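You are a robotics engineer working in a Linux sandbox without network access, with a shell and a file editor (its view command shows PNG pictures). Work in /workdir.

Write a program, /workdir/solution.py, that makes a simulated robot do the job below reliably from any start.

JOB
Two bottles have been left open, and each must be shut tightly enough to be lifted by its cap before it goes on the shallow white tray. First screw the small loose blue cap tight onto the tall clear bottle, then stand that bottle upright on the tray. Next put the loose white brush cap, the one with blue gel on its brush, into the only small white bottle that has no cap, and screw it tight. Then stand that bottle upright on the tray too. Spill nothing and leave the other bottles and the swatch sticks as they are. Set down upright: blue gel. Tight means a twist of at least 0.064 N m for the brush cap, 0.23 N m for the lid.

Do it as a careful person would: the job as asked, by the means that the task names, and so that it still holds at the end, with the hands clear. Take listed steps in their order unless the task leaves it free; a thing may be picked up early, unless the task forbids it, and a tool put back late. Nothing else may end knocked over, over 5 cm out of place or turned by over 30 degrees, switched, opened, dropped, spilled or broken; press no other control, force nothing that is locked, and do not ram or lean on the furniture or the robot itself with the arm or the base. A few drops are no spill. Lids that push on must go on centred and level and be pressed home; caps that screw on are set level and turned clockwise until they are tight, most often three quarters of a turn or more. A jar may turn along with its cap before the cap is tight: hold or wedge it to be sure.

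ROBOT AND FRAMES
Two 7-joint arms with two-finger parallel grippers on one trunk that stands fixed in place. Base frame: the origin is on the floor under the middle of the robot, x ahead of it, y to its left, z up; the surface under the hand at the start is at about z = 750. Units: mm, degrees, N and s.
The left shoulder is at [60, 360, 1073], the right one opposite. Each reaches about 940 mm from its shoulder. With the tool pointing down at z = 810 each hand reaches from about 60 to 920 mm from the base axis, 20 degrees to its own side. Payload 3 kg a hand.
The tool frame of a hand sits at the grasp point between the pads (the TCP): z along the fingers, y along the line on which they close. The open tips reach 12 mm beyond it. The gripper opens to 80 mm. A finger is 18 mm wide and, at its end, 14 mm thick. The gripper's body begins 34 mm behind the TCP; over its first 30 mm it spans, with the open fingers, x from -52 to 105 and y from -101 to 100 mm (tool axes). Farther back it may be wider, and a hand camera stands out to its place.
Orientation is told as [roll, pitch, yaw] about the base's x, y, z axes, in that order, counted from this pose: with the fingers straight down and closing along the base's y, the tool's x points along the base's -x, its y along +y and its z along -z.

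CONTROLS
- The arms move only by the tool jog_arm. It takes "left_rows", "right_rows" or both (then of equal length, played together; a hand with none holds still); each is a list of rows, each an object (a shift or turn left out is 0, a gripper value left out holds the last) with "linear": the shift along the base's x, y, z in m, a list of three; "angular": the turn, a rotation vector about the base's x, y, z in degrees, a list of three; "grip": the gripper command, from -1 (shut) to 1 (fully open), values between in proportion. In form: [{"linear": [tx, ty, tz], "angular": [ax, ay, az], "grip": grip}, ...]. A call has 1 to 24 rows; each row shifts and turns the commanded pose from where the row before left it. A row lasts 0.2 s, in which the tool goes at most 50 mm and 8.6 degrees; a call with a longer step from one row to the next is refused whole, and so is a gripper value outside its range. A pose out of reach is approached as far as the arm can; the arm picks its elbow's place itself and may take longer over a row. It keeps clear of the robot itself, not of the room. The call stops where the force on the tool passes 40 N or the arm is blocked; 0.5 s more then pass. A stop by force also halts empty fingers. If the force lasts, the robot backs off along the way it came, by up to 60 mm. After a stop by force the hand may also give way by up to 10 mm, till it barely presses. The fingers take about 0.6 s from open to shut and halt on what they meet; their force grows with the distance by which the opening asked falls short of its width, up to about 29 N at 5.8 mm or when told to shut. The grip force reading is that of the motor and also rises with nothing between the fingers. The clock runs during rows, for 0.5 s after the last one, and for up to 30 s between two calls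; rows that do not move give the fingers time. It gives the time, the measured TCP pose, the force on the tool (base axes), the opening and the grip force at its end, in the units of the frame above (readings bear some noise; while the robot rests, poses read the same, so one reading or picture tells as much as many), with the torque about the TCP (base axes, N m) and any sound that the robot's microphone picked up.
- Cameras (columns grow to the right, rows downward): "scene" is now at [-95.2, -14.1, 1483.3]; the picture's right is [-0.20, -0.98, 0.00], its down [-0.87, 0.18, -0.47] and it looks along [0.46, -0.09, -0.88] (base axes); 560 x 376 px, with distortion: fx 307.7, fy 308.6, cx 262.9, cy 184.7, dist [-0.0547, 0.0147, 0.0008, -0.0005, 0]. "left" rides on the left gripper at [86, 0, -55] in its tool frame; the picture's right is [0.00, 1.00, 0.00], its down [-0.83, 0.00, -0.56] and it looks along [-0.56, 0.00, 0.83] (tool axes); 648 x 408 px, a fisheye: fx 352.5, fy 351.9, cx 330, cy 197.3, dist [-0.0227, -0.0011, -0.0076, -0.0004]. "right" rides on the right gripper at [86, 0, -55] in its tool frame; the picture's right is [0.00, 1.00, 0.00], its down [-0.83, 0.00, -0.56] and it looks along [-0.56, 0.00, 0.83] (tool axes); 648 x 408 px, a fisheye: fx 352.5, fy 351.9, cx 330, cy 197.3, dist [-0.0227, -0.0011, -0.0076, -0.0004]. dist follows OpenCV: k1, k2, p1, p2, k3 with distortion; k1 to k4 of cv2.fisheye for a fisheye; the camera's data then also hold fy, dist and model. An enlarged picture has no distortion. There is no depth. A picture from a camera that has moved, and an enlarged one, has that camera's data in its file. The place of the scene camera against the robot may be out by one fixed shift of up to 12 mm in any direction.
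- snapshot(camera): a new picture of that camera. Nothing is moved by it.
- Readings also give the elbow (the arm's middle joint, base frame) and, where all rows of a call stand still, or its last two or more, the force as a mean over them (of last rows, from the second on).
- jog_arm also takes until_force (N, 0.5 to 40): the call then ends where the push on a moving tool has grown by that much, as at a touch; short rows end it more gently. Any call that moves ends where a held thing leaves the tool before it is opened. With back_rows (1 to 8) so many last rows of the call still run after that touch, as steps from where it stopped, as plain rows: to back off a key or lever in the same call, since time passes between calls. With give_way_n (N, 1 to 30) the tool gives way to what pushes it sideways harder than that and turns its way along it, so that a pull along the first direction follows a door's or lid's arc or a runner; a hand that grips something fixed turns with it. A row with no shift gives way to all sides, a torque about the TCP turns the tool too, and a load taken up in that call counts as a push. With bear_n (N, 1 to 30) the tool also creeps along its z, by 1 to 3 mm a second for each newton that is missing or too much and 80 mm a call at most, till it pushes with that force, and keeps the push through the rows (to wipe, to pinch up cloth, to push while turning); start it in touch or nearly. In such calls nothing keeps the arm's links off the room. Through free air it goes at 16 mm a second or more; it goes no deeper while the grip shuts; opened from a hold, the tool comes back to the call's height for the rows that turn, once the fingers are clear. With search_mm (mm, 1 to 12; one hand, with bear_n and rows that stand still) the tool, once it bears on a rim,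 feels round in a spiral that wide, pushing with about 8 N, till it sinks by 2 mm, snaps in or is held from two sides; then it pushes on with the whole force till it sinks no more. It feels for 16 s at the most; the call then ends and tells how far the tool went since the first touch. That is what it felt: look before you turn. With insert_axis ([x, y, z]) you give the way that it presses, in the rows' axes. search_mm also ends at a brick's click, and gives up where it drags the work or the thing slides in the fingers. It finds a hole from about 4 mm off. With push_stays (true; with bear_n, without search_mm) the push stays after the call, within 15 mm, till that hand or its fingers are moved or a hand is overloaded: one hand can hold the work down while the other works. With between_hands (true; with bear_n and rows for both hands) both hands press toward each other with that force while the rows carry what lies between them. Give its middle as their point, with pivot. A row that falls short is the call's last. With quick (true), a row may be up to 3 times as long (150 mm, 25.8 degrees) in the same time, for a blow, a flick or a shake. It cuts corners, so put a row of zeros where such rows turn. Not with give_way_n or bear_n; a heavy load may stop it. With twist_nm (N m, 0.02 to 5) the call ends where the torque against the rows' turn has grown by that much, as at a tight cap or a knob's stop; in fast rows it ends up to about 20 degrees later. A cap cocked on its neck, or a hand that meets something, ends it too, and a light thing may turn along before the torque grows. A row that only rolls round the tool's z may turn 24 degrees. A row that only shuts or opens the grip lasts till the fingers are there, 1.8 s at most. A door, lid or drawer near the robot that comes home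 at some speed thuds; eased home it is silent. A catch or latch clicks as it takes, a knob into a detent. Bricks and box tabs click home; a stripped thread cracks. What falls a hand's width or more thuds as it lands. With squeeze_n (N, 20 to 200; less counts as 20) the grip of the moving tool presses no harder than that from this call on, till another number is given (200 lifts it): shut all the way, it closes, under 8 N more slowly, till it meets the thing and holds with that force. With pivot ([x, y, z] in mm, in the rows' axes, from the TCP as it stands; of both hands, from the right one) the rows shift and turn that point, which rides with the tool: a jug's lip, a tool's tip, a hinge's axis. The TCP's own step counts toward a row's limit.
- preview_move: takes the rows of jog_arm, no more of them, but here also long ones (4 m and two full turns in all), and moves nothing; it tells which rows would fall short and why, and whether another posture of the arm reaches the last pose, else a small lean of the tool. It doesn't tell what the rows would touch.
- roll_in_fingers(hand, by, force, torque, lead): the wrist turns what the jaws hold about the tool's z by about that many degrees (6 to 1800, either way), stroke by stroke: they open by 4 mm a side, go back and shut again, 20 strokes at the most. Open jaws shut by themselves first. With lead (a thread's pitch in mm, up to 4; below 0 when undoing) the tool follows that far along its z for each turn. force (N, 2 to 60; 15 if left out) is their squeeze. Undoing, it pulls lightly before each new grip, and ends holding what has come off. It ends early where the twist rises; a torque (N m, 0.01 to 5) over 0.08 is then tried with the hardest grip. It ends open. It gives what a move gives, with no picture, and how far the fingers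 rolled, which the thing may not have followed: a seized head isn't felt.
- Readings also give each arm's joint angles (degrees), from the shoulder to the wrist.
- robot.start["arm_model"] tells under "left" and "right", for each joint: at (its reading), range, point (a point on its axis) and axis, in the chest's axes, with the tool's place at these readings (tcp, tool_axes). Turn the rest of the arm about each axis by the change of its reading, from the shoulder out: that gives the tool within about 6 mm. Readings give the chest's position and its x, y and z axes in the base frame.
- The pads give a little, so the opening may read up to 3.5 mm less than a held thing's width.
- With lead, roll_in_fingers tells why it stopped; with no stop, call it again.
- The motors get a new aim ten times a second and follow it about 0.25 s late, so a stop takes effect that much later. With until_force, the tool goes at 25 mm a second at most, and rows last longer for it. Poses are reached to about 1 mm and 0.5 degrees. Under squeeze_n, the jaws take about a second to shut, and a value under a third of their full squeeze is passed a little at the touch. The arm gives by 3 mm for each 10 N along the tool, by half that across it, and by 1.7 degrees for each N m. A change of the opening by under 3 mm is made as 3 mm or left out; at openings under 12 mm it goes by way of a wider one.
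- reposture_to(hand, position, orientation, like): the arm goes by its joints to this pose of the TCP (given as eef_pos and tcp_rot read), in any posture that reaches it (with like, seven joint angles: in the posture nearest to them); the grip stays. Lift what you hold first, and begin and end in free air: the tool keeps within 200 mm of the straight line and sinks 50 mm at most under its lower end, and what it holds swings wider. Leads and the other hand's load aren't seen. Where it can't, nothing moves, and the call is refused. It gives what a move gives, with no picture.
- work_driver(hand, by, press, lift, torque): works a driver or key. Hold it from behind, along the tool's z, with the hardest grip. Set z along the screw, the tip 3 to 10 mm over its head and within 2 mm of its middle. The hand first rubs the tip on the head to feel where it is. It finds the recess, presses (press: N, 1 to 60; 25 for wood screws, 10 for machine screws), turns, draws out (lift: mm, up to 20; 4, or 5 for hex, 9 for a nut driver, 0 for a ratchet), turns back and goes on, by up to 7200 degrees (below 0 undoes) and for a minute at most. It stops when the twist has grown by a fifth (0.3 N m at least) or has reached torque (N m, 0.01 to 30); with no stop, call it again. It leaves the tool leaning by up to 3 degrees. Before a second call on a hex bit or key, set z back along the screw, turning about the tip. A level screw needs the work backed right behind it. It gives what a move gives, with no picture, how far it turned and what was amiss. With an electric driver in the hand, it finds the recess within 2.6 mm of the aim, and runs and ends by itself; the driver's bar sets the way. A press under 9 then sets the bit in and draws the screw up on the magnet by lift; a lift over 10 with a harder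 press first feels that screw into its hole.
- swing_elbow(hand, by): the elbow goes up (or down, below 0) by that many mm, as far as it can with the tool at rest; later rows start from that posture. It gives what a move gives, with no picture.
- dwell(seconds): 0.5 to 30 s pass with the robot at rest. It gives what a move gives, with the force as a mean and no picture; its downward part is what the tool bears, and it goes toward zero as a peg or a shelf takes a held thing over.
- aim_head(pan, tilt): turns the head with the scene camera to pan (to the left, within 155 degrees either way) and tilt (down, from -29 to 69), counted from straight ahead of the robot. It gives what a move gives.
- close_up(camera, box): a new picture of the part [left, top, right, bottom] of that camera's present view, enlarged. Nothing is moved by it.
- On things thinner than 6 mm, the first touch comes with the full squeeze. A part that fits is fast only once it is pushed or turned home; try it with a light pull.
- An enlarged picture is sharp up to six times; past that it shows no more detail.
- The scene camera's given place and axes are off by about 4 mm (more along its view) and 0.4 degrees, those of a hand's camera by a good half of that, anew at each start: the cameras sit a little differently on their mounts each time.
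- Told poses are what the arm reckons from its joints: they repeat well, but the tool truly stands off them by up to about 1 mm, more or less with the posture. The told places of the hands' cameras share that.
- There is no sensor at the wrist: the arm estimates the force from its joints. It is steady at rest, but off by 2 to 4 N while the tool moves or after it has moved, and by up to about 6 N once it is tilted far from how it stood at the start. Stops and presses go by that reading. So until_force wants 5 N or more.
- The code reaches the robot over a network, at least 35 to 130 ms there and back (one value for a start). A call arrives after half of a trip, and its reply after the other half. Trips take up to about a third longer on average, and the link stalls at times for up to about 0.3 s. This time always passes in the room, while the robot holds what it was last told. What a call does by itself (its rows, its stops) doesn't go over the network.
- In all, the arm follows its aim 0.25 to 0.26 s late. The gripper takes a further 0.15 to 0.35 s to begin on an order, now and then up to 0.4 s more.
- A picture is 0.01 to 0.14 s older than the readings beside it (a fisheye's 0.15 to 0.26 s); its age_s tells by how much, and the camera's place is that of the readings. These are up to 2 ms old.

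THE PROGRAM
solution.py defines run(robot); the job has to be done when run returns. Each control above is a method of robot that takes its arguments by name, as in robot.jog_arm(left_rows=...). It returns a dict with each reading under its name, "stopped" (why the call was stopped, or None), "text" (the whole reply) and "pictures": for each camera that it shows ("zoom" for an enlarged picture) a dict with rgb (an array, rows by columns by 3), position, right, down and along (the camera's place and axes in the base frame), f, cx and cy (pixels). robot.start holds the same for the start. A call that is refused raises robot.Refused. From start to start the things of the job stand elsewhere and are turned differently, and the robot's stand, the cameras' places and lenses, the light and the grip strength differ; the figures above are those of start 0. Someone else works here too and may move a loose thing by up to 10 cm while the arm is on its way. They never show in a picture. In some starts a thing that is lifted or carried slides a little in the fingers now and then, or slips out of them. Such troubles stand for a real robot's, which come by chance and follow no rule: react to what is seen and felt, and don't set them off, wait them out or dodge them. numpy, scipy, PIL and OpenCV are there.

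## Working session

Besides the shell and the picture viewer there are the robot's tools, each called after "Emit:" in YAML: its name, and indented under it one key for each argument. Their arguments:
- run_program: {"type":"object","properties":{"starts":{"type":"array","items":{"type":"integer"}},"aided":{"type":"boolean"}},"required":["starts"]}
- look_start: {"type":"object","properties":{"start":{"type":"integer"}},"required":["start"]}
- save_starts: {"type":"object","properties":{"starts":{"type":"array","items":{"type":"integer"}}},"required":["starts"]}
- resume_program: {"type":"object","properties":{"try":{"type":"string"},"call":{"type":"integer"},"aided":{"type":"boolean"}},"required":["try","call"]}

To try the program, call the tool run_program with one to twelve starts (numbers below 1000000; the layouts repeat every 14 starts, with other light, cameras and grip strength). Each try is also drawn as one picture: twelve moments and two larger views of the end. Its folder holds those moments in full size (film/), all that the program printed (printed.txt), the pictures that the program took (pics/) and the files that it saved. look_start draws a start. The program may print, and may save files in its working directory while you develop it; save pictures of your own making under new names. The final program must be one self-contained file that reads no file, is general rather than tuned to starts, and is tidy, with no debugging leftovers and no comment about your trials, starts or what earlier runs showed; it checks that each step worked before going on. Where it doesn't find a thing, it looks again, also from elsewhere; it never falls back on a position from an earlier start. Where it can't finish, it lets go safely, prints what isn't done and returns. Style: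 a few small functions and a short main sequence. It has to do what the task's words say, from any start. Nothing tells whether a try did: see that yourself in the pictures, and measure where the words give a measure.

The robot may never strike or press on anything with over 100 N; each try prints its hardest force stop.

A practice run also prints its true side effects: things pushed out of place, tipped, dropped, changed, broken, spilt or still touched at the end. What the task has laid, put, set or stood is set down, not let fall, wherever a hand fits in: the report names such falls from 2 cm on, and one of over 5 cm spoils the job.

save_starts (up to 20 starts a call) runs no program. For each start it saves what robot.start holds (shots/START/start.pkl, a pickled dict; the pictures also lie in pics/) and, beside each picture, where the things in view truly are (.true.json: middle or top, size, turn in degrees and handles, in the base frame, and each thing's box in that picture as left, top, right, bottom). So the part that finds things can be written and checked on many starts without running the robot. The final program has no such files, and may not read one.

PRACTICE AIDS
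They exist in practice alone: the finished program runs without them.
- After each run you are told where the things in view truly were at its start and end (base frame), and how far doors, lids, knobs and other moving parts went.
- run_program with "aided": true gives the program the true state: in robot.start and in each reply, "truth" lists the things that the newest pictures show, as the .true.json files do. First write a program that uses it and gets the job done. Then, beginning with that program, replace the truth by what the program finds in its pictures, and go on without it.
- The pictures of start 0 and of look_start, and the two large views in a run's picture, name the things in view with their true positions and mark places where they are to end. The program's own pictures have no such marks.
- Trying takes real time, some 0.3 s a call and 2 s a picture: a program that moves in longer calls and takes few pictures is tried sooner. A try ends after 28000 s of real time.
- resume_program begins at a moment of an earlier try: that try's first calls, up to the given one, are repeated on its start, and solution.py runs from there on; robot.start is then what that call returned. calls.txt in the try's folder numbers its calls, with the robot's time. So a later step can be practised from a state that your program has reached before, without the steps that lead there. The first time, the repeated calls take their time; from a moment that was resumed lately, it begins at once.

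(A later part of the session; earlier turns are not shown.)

Emit:
run_program:
  starts: [1007,1008,1009,1010,1011,1012,1013]

```text
start 1007: the program ran to its end; ended at 559 s after 470 calls; force stops 0; side effects: none; picture: runs/044_start1007/film.png
truly, at the start (base frame, mm): cleanser refill bottle middle [512.0, -15.0, 824.0], turned 25.0 degrees; white swatch tray middle [364.0, -207.0, 756.0], turned -107.0 degrees; blue gel bottle middle [704.0, 211.0, 777.0], turned -4.0 degrees; brush cap middle [775.0, 275.0, 793.0], turned -102.0 degrees; remover dispenser lid middle [742.0, -175.0, 850.0], turned to 0.0 degrees (shut 0.0, open 125.0); cleanser dispenser lid middle [732.0, -75.0, 850.0], turned to 0.0 degrees (shut 0.0, open 125.0); brush cap middle [628.0, 226.0, 760.0], turned -47.0 degrees; blue swatch stick middle [686.0, 292.0, 753.0], turned -119.0 degrees; brush cap middle [731.0, 154.0, 793.0], turned -117.0 degrees; green swatch stick middle [631.0, 187.0, 753.0], turned -177.0 degrees; brush cap middle [828.0, 340.0, 793.0], turned -100.0 degrees; flowered work mat middle [708.0, 220.0, 751.0], turned -90.0 degrees; pink gel bottle middle [775.0, 275.0, 777.0], turned -102.0 degrees; yellow swatch stick middle [645.0, 426.0, 753.0], turned 179.0 degrees; brush cap middle [815.0, 405.0, 793.0], turned -102.0 degrees; green gel bottle middle [731.0, 154.0, 777.0], turned -117.0 degrees
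truly, at the end (base frame, mm): cleanser refill bottle middle [345.0, -256.0, 828.0], turned 20.0 degrees; white swatch tray middle [364.0, -207.0, 756.0], turned -107.0 degrees; blue gel bottle middle [377.0, -161.0, 780.0], turned 56.0 degrees; dusting brush middle [630.0, -450.0, 787.0], turned -90.0 degrees; emery board middle [565.0, -455.0, 752.0], turned -89.0 degrees; lid middle [345.0, -256.0, 897.0], turned 97.0 degrees; ninety-nine second button middle [725.0, 559.0, 843.0], slid to -0.0 (shut 0.0, open 2.0); sixty second button middle [725.0, 595.0, 843.0], slid to -0.0 (shut 0.0, open 2.0); yellow swatch stick middle [645.0, 426.0, 753.0], turned 179.0 degrees; thirty second button middle [725.0, 631.0, 843.0], slid to -0.0 (shut 0.0, open 2.0); drill bit middle [585.0, -355.0, 760.0], turned to -0.0 degrees (shut 0.0, open 360.0); brush pot middle [715.0, -425.0, 793.0], turned -90.0 degrees; buffing block middle [645.0, -310.0, 762.0], turned -86.0 degrees
truly, parts that move: remover dispenser lid turns from 0 (shut) to 125 (open) degrees: 0 at the start, 0 to 0 on the way, 0 at the end; cleanser dispenser lid turns from 0 (shut) to 125 (open) degrees: 0 at the start, 0 to 0 on the way, 0 at the end; drill switch slides from 0 (shut) to 7 (open) mm: 0 at the start, 0 to 0 on the way, 0 at the end; ninety-nine second button slides from 0 (shut) to 2 (open) mm: -0 at the start, -0 to -0 on the way, -0 at the end; sixty second button slides from 0 (shut) to 2 (open) mm: -0 at the start, -0 to -0 on the way, -0 at the end; thirty second button slides from 0 (shut) to 2 (open) mm: -0 at the start, -0 to -0 on the way, -0 at the end; drill bit turns from 0 (shut) to 360 (open) degrees: -0 at the start, -0 to -0 on the way, -0 at the end
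Both bottles are shut and on the tray.

start 1008: the program ran to its end; ended at 538 s after 447 calls; force stops 0; side effects: none; picture: runs/044_start1008/film.png
truly, at the start (base frame, mm): cleanser refill bottle middle [369.0, 104.0, 824.0], turned 104.0 degrees; white swatch tray middle [385.0, -39.0, 756.0], turned 3.0 degrees; blue gel bottle middle [704.0, 261.0, 777.0], turned -4.0 degrees; lint-free wipe middle [589.0, -91.0, 750.0], its own corners [[561.0, -56.0, 750.0], [555.0, -118.0, 751.0], [617.0, -126.0, 750.0], [623.0, -64.0, 751.0]], 100% lying open; lint-free wipe middle [606.0, -16.0, 750.0], its own corners [[572.0, 13.0, 750.0], [578.0, -48.0, 750.0], [640.0, -45.0, 750.0], [634.0, 17.0, 750.0]], 100% lying open; drill switch middle [585.0, -209.0, 773.0], slid to 0.0 (shut 0.0, open 7.0); lid middle [400.0, 180.0, 758.0], turned -90.0 degrees; yellow swatch stick middle [645.0, 476.0, 753.0], turned 179.0 degrees; cleanser dispenser lid middle [732.0, -25.0, 850.0], turned to 0.0 degrees (shut 0.0, open 125.0); nail drill middle [585.0, -220.0, 760.0], turned -90.0 degrees; purple swatch stick middle [626.0, 65.0, 753.0], turned -178.0 degrees; brush cap middle [628.0, 276.0, 760.0], turned -47.0 degrees; remover dispenser lid middle [742.0, -125.0, 850.0], turned to 0.0 degrees (shut 0.0, open 125.0); ninety-nine second button middle [725.0, 609.0, 843.0], slid to -0.0 (shut 0.0, open 2.0); glass brush dish middle [655.0, -165.0, 768.0], turned -90.0 degrees; orange swatch stick middle [632.0, 97.0, 753.0], turned 178.0 degrees
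truly, at the end (base frame, mm): cleanser refill bottle middle [339.0, -44.0, 828.0], turned 112.0 degrees; white swatch tray middle [385.0, -39.0, 756.0], turned 3.0 degrees; blue gel bottle middle [439.0, -39.0, 780.0], turned 55.0 degrees; dusting brush middle [630.0, -400.0, 787.0], turned -90.0 degrees; emery board middle [565.0, -405.0, 752.0], turned -89.0 degrees; yellow swatch stick middle [645.0, 476.0, 753.0], turned 179.0 degrees; ninety-nine second button middle [725.0, 609.0, 843.0], slid to -0.0 (shut 0.0, open 2.0); sixty second button middle [725.0, 645.0, 843.0], slid to -0.0 (shut 0.0, open 2.0); thirty second button middle [725.0, 681.0, 843.0], slid to -0.0 (shut 0.0, open 2.0); drill bit middle [585.0, -305.0, 760.0], turned to -0.0 degrees (shut 0.0, open 360.0); brush pot middle [715.0, -375.0, 793.0], turned -90.0 degrees; blue swatch stick middle [686.0, 342.0, 753.0], turned -119.0 degrees
truly, parts that move: drill switch slides from 0 (shut) to 7 (open) mm: 0 at the start, 0 to 0 on the way, 0 at the end; cleanser dispenser lid turns from 0 (shut) to 125 (open) degrees: 0 at the start, 0 to 0 on the way, 0 at the end; remover dispenser lid turns from 0 (shut) to 125 (open) degrees: 0 at the start, 0 to 0 on the way, 0 at the end; ninety-nine second button slides from 0 (shut) to 2 (open) mm: -0 at the start, -0 to -0 on the way, -0 at the end; sixty second button slides from 0 (shut) to 2 (open) mm: -0 at the start, -0 to -0 on the way, -0 at the end; thirty second button slides from 0 (shut) to 2 (open) mm: -0 at the start, -0 to -0 on the way, -0 at the end; drill bit turns from 0 (shut) to 360 (open) degrees: -0 at the start, -0 to -0 on the way, -0 at the end
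Both bottles are shut and on the tray.

start 1009: the program ran to its end; ended at 650 s after 544 calls; force stops 0; side effects: none; picture: runs/044_start1009/film.png
truly, at the start (base frame, mm): cleanser refill bottle middle [451.0, 18.0, 824.0], turned 153.0 degrees; white swatch tray middle [374.0, -210.0, 756.0], turned -143.0 degrees; blue gel bottle middle [704.0, 261.0, 777.0], turned -4.0 degrees; brush cap middle [628.0, 276.0, 760.0], turned -47.0 degrees; green swatch stick middle [631.0, 237.0, 753.0], turned -177.0 degrees; remover dispenser lid middle [742.0, -125.0, 850.0], turned to 0.0 degrees (shut 0.0, open 125.0); drill switch middle [585.0, -209.0, 773.0], slid to 0.0 (shut 0.0, open 7.0); blue swatch stick middle [686.0, 342.0, 753.0], turned -119.0 degrees; yellow swatch stick middle [645.0, 476.0, 753.0], turned 179.0 degrees; lid middle [400.0, 180.0, 758.0], turned -90.0 degrees; nail drill middle [585.0, -220.0, 760.0], turned -90.0 degrees; brush cap middle [731.0, 204.0, 793.0], turned -117.0 degrees; brush cap middle [775.0, 326.0, 793.0], turned -102.0 degrees; flowered work mat middle [708.0, 270.0, 751.0], turned -90.0 degrees; glass brush dish middle [655.0, -165.0, 768.0], turned -90.0 degrees; cleanser dispenser lid middle [732.0, -25.0, 850.0], turned to 0.0 degrees (shut 0.0, open 125.0)
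truly, at the end (base frame, mm): cleanser refill bottle middle [338.0, -240.0, 828.0], turned 151.0 degrees; white swatch tray middle [374.0, -210.0, 756.0], turned -143.0 degrees; blue gel bottle middle [417.0, -180.0, 780.0], turned 64.0 degrees; dusting brush middle [630.0, -400.0, 787.0], turned -90.0 degrees; emery board middle [565.0, -405.0, 752.0], turned -89.0 degrees; lid middle [338.0, -240.0, 898.0], turned 130.0 degrees; yellow swatch stick middle [645.0, 476.0, 753.0], turned 179.0 degrees; ninety-nine second button middle [725.0, 609.0, 843.0], slid to -0.0 (shut 0.0, open 2.0); sixty second button middle [725.0, 645.0, 843.0], slid to -0.0 (shut 0.0, open 2.0); thirty second button middle [725.0, 681.0, 843.0], slid to -0.0 (shut 0.0, open 2.0); drill bit middle [585.0, -305.0, 760.0], turned to -0.0 degrees (shut 0.0, open 360.0); brush pot middle [715.0, -375.0, 793.0], turned -90.0 degrees
truly, parts that move: remover dispenser lid turns from 0 (shut) to 125 (open) degrees: 0 at the start, 0 to 0 on the way, 0 at the end; drill switch slides from 0 (shut) to 7 (open) mm: 0 at the start, 0 to 0 on the way, 0 at the end; cleanser dispenser lid turns from 0 (shut) to 125 (open) degrees: 0 at the start, 0 to 0 on the way, 0 at the end; drill bit turns from 0 (shut) to 360 (open) degrees: -0 at the start, -0 to -0 on the way, -0 at the end; ninety-nine second button slides from 0 (shut) to 2 (open) mm: -0 at the start, -0 to -0 on the way, -0 at the end; sixty second button slides from 0 (shut) to 2 (open) mm: -0 at the start, -0 to -0 on the way, -0 at the end; thirty second button slides from 0 (shut) to 2 (open) mm: -0 at the start, -0 to -0 on the way, -0 at the end
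Could not put the brush cap into the gel bottle: a thing slipped out of the fingers.
Both bottles are shut and on the tray.

start 1010: the program ran to its end; ended at 788 s after 653 calls; force stops 0; side effects: none; picture: runs/044_start1010/film.png
truly, at the start (base frame, mm): cleanser refill bottle middle [355.0, -28.0, 824.0], turned 35.0 degrees; white swatch tray middle [340.0, -265.0, 756.0], turned -86.0 degrees; blue gel bottle middle [654.0, 211.0, 777.0], turned -4.0 degrees; remover dispenser lid middle [692.0, -175.0, 850.0], turned to 0.0 degrees (shut 0.0, open 125.0); drill switch middle [535.0, -259.0, 773.0], slid to 0.0 (shut 0.0, open 7.0); buffing block middle [595.0, -310.0, 762.0], turned -86.0 degrees; nail drill middle [535.0, -270.0, 760.0], turned -90.0 degrees; glass brush dish middle [605.0, -215.0, 768.0], turned -90.0 degrees; brush cap middle [725.0, 276.0, 793.0], turned -102.0 degrees; remover dispenser middle [695.0, -175.0, 800.0], turned -90.0 degrees; light bar middle [915.0, 340.0, 1077.0], turned to 0.0 degrees (shut 0.0, open 40.0); drill bit middle [535.0, -355.0, 760.0], turned to -0.0 degrees (shut 0.0, open 360.0); cleanser dispenser lid middle [682.0, -75.0, 850.0], turned to 0.0 degrees (shut 0.0, open 125.0); nail art brush middle [647.0, -303.0, 754.0], turned -87.0 degrees; brush cap middle [681.0, 154.0, 793.0], turned -117.0 degrees; dusting brush middle [580.0, -450.0, 787.0], turned -90.0 degrees
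truly, at the end (base frame, mm): cleanser refill bottle middle [341.0, -311.0, 828.0], turned 37.0 degrees; white swatch tray middle [340.0, -265.0, 756.0], turned -86.0 degrees; blue gel bottle middle [334.0, -211.0, 780.0], turned 56.0 degrees; lid middle [341.0, -311.0, 897.0], turned -7.0 degrees; dusting brush middle [580.0, -450.0, 787.0], turned -90.0 degrees; ninety-nine second button middle [675.0, 559.0, 843.0], slid to -0.0 (shut 0.0, open 2.0); emery board middle [515.0, -455.0, 752.0], turned -89.0 degrees; sixty second button middle [675.0, 595.0, 843.0], slid to -0.0 (shut 0.0, open 2.0); thirty second button middle [675.0, 631.0, 843.0], slid to -0.0 (shut 0.0, open 2.0); yellow swatch stick middle [595.0, 426.0, 753.0], turned 179.0 degrees; brush pot middle [665.0, -425.0, 793.0], turned -90.0 degrees; drill bit middle [535.0, -355.0, 760.0], turned to -0.0 degrees (shut 0.0, open 360.0); gel curing lamp middle [730.0, 595.0, 796.0], turned -90.0 degrees; buffing block middle [595.0, -310.0, 762.0], turned -86.0 degrees; curing lamp tray middle [707.0, 595.0, 762.0], slid to 0.0 (shut 0.0, open 125.0); drill switch middle [535.0, -259.0, 773.0], slid to 0.0 (shut 0.0, open 7.0)
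truly, parts that move: remover dispenser lid turns from 0 (shut) to 125 (open) degrees: 0 at the start, 0 to 0 on the way, 0 at the end; drill switch slides from 0 (shut) to 7 (open) mm: 0 at the start, 0 to 0 on the way, 0 at the end; light bar turns from 0 (shut) to 40 (open) degrees: 0 at the start, 0 to 0 on the way, 0 at the end; drill bit turns from 0 (shut) to 360 (open) degrees: -0 at the start, -0 to -0 on the way, -0 at the end; cleanser dispenser lid turns from 0 (shut) to 125 (open) degrees: 0 at the start, 0 to 0 on the way, 0 at the end; ninety-nine second button slides from 0 (shut) to 2 (open) mm: -0 at the start, -0 to -0 on the way, -0 at the end; sixty second button slides from 0 (shut) to 2 (open) mm: -0 at the start, -0 to -0 on the way, -0 at the end; thirty second button slides from 0 (shut) to 2 (open) mm: -0 at the start, -0 to -0 on the way, -0 at the end
Could not put the lid on the clear bottle: a thing slipped out of the fingers.
Could not put the lid on the clear bottle: the lid had to be turned over first.
Both bottles are shut and on the tray.

start 1011: the program ran to its end; ended at 594 s after 492 calls; force stops 0; side effects: none; picture: runs/044_start1011/film.png
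truly, at the start (base frame, mm): cleanser refill bottle middle [416.0, 45.0, 824.0], turned -96.0 degrees; white swatch tray middle [356.0, -121.0, 756.0], turned -176.0 degrees; blue gel bottle middle [654.0, 211.0, 777.0], turned -4.0 degrees; cleanser dispenser lid middle [682.0, -75.0, 850.0], turned to 0.0 degrees (shut 0.0, open 125.0); remover dispenser lid middle [692.0, -175.0, 850.0], turned to 0.0 degrees (shut 0.0, open 125.0); cleanser dispenser middle [686.0, -75.0, 800.0], turned -90.0 degrees; remover dispenser middle [696.0, -175.0, 800.0], turned -90.0 degrees; mixer cup middle [835.0, -110.0, 816.0], slid to -0.0 (shut 0.0, open 4.0); mixer switch middle [793.0, -110.0, 785.0], turned to -12.0 degrees (shut -12.0, open 12.0); brush cap middle [772.0, 45.0, 793.0], turned -110.0 degrees; glass brush dish middle [605.0, -215.0, 768.0], turned -90.0 degrees; polish mixer middle [835.0, -110.0, 778.0], turned -90.0 degrees; brush cap middle [693.0, 101.0, 793.0], turned -50.0 degrees; lint-free wipe middle [556.0, -66.0, 750.0], its own corners [[522.0, -37.0, 750.0], [528.0, -98.0, 750.0], [590.0, -95.0, 750.0], [584.0, -33.0, 750.0]], 100% lying open; lint-free wipe middle [539.0, -141.0, 750.0], its own corners [[511.0, -106.0, 750.0], [505.0, -168.0, 751.0], [567.0, -176.0, 750.0], [573.0, -114.0, 751.0]], 100% lying open; top coat bottle middle [772.0, 45.0, 777.0], turned -110.0 degrees
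truly, at the end (base frame, mm): cleanser refill bottle middle [312.0, -125.0, 828.0], turned -96.0 degrees; white swatch tray middle [356.0, -121.0, 756.0], turned -176.0 degrees; blue gel bottle middle [410.0, -118.0, 780.0], turned 62.0 degrees; dusting brush middle [580.0, -450.0, 787.0], turned -90.0 degrees; ninety-nine second button middle [675.0, 559.0, 843.0], slid to -0.0 (shut 0.0, open 2.0); emery board middle [515.0, -455.0, 752.0], turned -89.0 degrees; sixty second button middle [675.0, 595.0, 843.0], slid to -0.0 (shut 0.0, open 2.0); thirty second button middle [675.0, 631.0, 843.0], slid to -0.0 (shut 0.0, open 2.0); yellow swatch stick middle [595.0, 426.0, 753.0], turned 179.0 degrees; brush pot middle [665.0, -425.0, 793.0], turned -90.0 degrees; drill bit middle [535.0, -355.0, 760.0], turned to -0.0 degrees (shut 0.0, open 360.0); gel curing lamp middle [730.0, 595.0, 796.0], turned -90.0 degrees; buffing block middle [595.0, -310.0, 762.0], turned -86.0 degrees; curing lamp tray middle [707.0, 595.0, 762.0], slid to 0.0 (shut 0.0, open 125.0); drill switch middle [535.0, -259.0, 773.0], slid to 0.0 (shut 0.0, open 7.0); brush cap middle [765.0, 405.0, 793.0], turned -102.0 degrees
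truly, parts that move: cleanser dispenser lid turns from 0 (shut) to 125 (open) degrees: 0 at the start, 0 to 0 on the way, 0 at the end; remover dispenser lid turns from 0 (shut) to 125 (open) degrees: 0 at the start, 0 to 0 on the way, 0 at the end; mixer cup slides from 0 (shut) to 4 (open) mm: -0 at the start, -0 to -0 on the way, -0 at the end; mixer switch turns from -12 (shut) to 12 (open) degrees: -12 at the start, -12 to -12 on the way, -12 at the end; ninety-nine second button slides from 0 (shut) to 2 (open) mm: -0 at the start, -0 to -0 on the way, -0 at the end; sixty second button slides from 0 (shut) to 2 (open) mm: -0 at the start, -0 to -0 on the way, -0 at the end; thirty second button slides from 0 (shut) to 2 (open) mm: -0 at the start, -0 to -0 on the way, -0 at the end; drill bit turns from 0 (shut) to 360 (open) degrees: -0 at the start, -0 to -0 on the way, -0 at the end
Both bottles are shut and on the tray.

start 1012: the program ran to its end; ended at 556 s after 474 calls; force stops 0; side effects: none; picture: runs/044_start1012/film.png
truly, at the start (base frame, mm): cleanser refill bottle middle [382.0, -49.0, 824.0], turned 140.0 degrees; white swatch tray middle [315.0, -287.0, 756.0], turned 149.0 degrees; blue gel bottle middle [654.0, 211.0, 777.0], turned -4.0 degrees; brush cap middle [578.0, 226.0, 760.0], turned -47.0 degrees; green swatch stick middle [581.0, 187.0, 753.0], turned -177.0 degrees; brush cap middle [681.0, 154.0, 793.0], turned -117.0 degrees; blue swatch stick middle [636.0, 292.0, 753.0], turned -119.0 degrees; remover dispenser lid middle [692.0, -175.0, 850.0], turned to 0.0 degrees (shut 0.0, open 125.0); brush cap middle [725.0, 276.0, 793.0], turned -102.0 degrees; cleanser dispenser lid middle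 [682.0, -75.0, 850.0], turned to 0.0 degrees (shut 0.0, open 125.0); flowered work mat middle [658.0, 220.0, 751.0], turned -90.0 degrees; brush cap middle [694.0, 101.0, 793.0], turned -50.0 degrees; drill switch middle [535.0, -259.0, 773.0], slid to 0.0 (shut 0.0, open 7.0); green gel bottle middle [681.0, 154.0, 777.0], turned -117.0 degrees; pink swatch stick middle [578.0, 78.0, 753.0], turned -179.0 degrees; lint-free wipe middle [539.0, -141.0, 750.0], its own corners [[511.0, -106.0, 750.0], [505.0, -168.0, 751.0], [567.0, -176.0, 750.0], [573.0, -114.0, 751.0]], 100% lying open
truly, at the end (base frame, mm): cleanser refill bottle middle [350.0, -312.0, 828.0], turned 142.0 degrees; white swatch tray middle [315.0, -287.0, 756.0], turned 149.0 degrees; blue gel bottle middle [264.0, -261.0, 780.0], turned 57.0 degrees; lid middle [350.0, -312.0, 897.0], turned 130.0 degrees; dusting brush middle [580.0, -450.0, 787.0], turned -90.0 degrees; ninety-nine second button middle [675.0, 559.0, 843.0], slid to -0.0 (shut 0.0, open 2.0); emery board middle [515.0, -455.0, 752.0], turned -89.0 degrees; sixty second button middle [675.0, 595.0, 843.0], slid to -0.0 (shut 0.0, open 2.0); thirty second button middle [675.0, 631.0, 843.0], slid to -0.0 (shut 0.0, open 2.0); yellow swatch stick middle [595.0, 426.0, 753.0], turned 179.0 degrees; brush pot middle [665.0, -425.0, 793.0], turned -90.0 degrees; drill bit middle [535.0, -355.0, 760.0], turned to -0.0 degrees (shut 0.0, open 360.0); gel curing lamp middle [730.0, 595.0, 796.0], turned -90.0 degrees; buffing block middle [595.0, -310.0, 762.0], turned -86.0 degrees; curing lamp tray middle [707.0, 595.0, 762.0], slid to 0.0 (shut 0.0, open 125.0); drill switch middle [535.0, -259.0, 773.0], slid to 0.0 (shut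 0.0, open 7.0)
truly, parts that move: remover dispenser lid turns from 0 (shut) to 125 (open) degrees: 0 at the start, 0 to 0 on the way, 0 at the end; cleanser dispenser lid turns from 0 (shut) to 125 (open) degrees: 0 at the start, 0 to 0 on the way, 0 at the end; drill switch slides from 0 (shut) to 7 (open) mm: 0 at the start, 0 to 0 on the way, 0 at the end; ninety-nine second button slides from 0 (shut) to 2 (open) mm: -0 at the start, -0 to -0 on the way, -0 at the end; sixty second button slides from 0 (shut) to 2 (open) mm: -0 at the start, -0 to -0 on the way, -0 at the end; thirty second button slides from 0 (shut) to 2 (open) mm: -0 at the start, -0 to -0 on the way, -0 at the end; drill bit turns from 0 (shut) to 360 (open) degrees: -0 at the start, -0 to -0 on the way, -0 at the end; curing lamp tray slides from 0 (shut) to 125 (open) mm: 0 at the start, 0 to 0 on the way, 0 at the end
Both bottles are shut and on the tray.

start 1013: the program ran to its end; ended at 553 s after 473 calls; force stops 0; side effects: none; picture: runs/044_start1013/film.png
truly, at the start (base frame, mm): cleanser refill bottle middle [422.0, 34.0, 824.0], turned -53.0 degrees; white swatch tray middle [394.0, -168.0, 756.0], turned -11.0 degrees; blue gel bottle middle [654.0, 261.0, 777.0], turned -4.0 degrees; cleanser dispenser lid middle [682.0, -25.0, 850.0], turned to 0.0 degrees (shut 0.0, open 125.0); remover dispenser lid middle [692.0, -125.0, 850.0], turned to 0.0 degrees (shut 0.0, open 125.0); lint-free wipe middle [539.0, -91.0, 750.0], its own corners [[511.0, -56.0, 750.0], [505.0, -118.0, 751.0], [567.0, -126.0, 750.0], [573.0, -64.0, 751.0]], 100% lying open; lint-free wipe middle [556.0, -16.0, 750.0], its own corners [[522.0, 13.0, 750.0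], [528.0, -49.0, 750.0], [590.0, -45.0, 750.0], [584.0, 17.0, 750.0]], 100% lying open; drill switch middle [535.0, -209.0, 773.0], slid to 0.0 (shut 0.0, open 7.0); glass brush dish middle [605.0, -165.0, 768.0], turned -90.0 degrees; nail drill middle [535.0, -220.0, 760.0], turned -90.0 degrees; cleanser dispenser middle [685.0, -25.0, 800.0], turned -90.0 degrees; brush cap middle [578.0, 276.0, 760.0], turned -47.0 degrees; purple swatch stick middle [576.0, 65.0, 753.0], turned -178.0 degrees; remover dispenser middle [695.0, -125.0, 800.0], turned -90.0 degrees; lid middle [350.0, 180.0, 758.0], turned -90.0 degrees; green swatch stick middle [581.0, 237.0, 753.0], turned -177.0 degrees
truly, at the end (base frame, mm): cleanser refill bottle middle [348.0, -160.0, 828.0], turned -54.0 degrees; white swatch tray middle [394.0, -168.0, 756.0], turned -11.0 degrees; blue gel bottle middle [444.0, -180.0, 780.0], turned 56.0 degrees; dusting brush middle [580.0, -400.0, 787.0], turned -90.0 degrees; ninety-nine second button middle [675.0, 609.0, 843.0], slid to -0.0 (shut 0.0, open 2.0); yellow swatch stick middle [595.0, 476.0, 753.0], turned 179.0 degrees; emery board middle [515.0, -405.0, 752.0], turned -89.0 degrees; sixty second button middle [675.0, 645.0, 843.0], slid to -0.0 (shut 0.0, open 2.0); thirty second button middle [675.0, 681.0, 843.0], slid to -0.0 (shut 0.0, open 2.0); brush pot middle [665.0, -375.0, 793.0], turned -90.0 degrees; drill bit middle [535.0, -305.0, 760.0], turned to -0.0 degrees (shut 0.0, open 360.0); blue swatch stick middle [636.0, 342.0, 753.0], turned -119.0 degrees; brush cap middle [765.0, 455.0, 793.0], turned -102.0 degrees; brush cap middle [725.0, 326.0, 793.0], turned -102.0 degrees; gel curing lamp middle [730.0, 645.0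, 796.0], turned -90.0 degrees; green swatch stick middle [582.0, 237.0, 753.0], turned -178.0 degrees
truly, parts that move: cleanser dispenser lid turns from 0 (shut) to 125 (open) degrees: 0 at the start, 0 to 0 on the way, 0 at the end; remover dispenser lid turns from 0 (shut) to 125 (open) degrees: 0 at the start, 0 to 0 on the way, 0 at the end; drill switch slides from 0 (shut) to 7 (open) mm: 0 at the start, 0 to 0 on the way, 0 at the end; ninety-nine second button slides from 0 (shut) to 2 (open) mm: -0 at the start, -0 to -0 on the way, -0 at the end; sixty second button slides from 0 (shut) to 2 (open) mm: -0 at the start, -0 to -0 on the way, -0 at the end; thirty second button slides from 0 (shut) to 2 (open) mm: -0 at the start, -0 to -0 on the way, -0 at the end; drill bit turns from 0 (shut) to 360 (open) degrees: -0 at the start, -0 to -0 on the way, -0 at the end
Both bottles are shut and on the tray.
```

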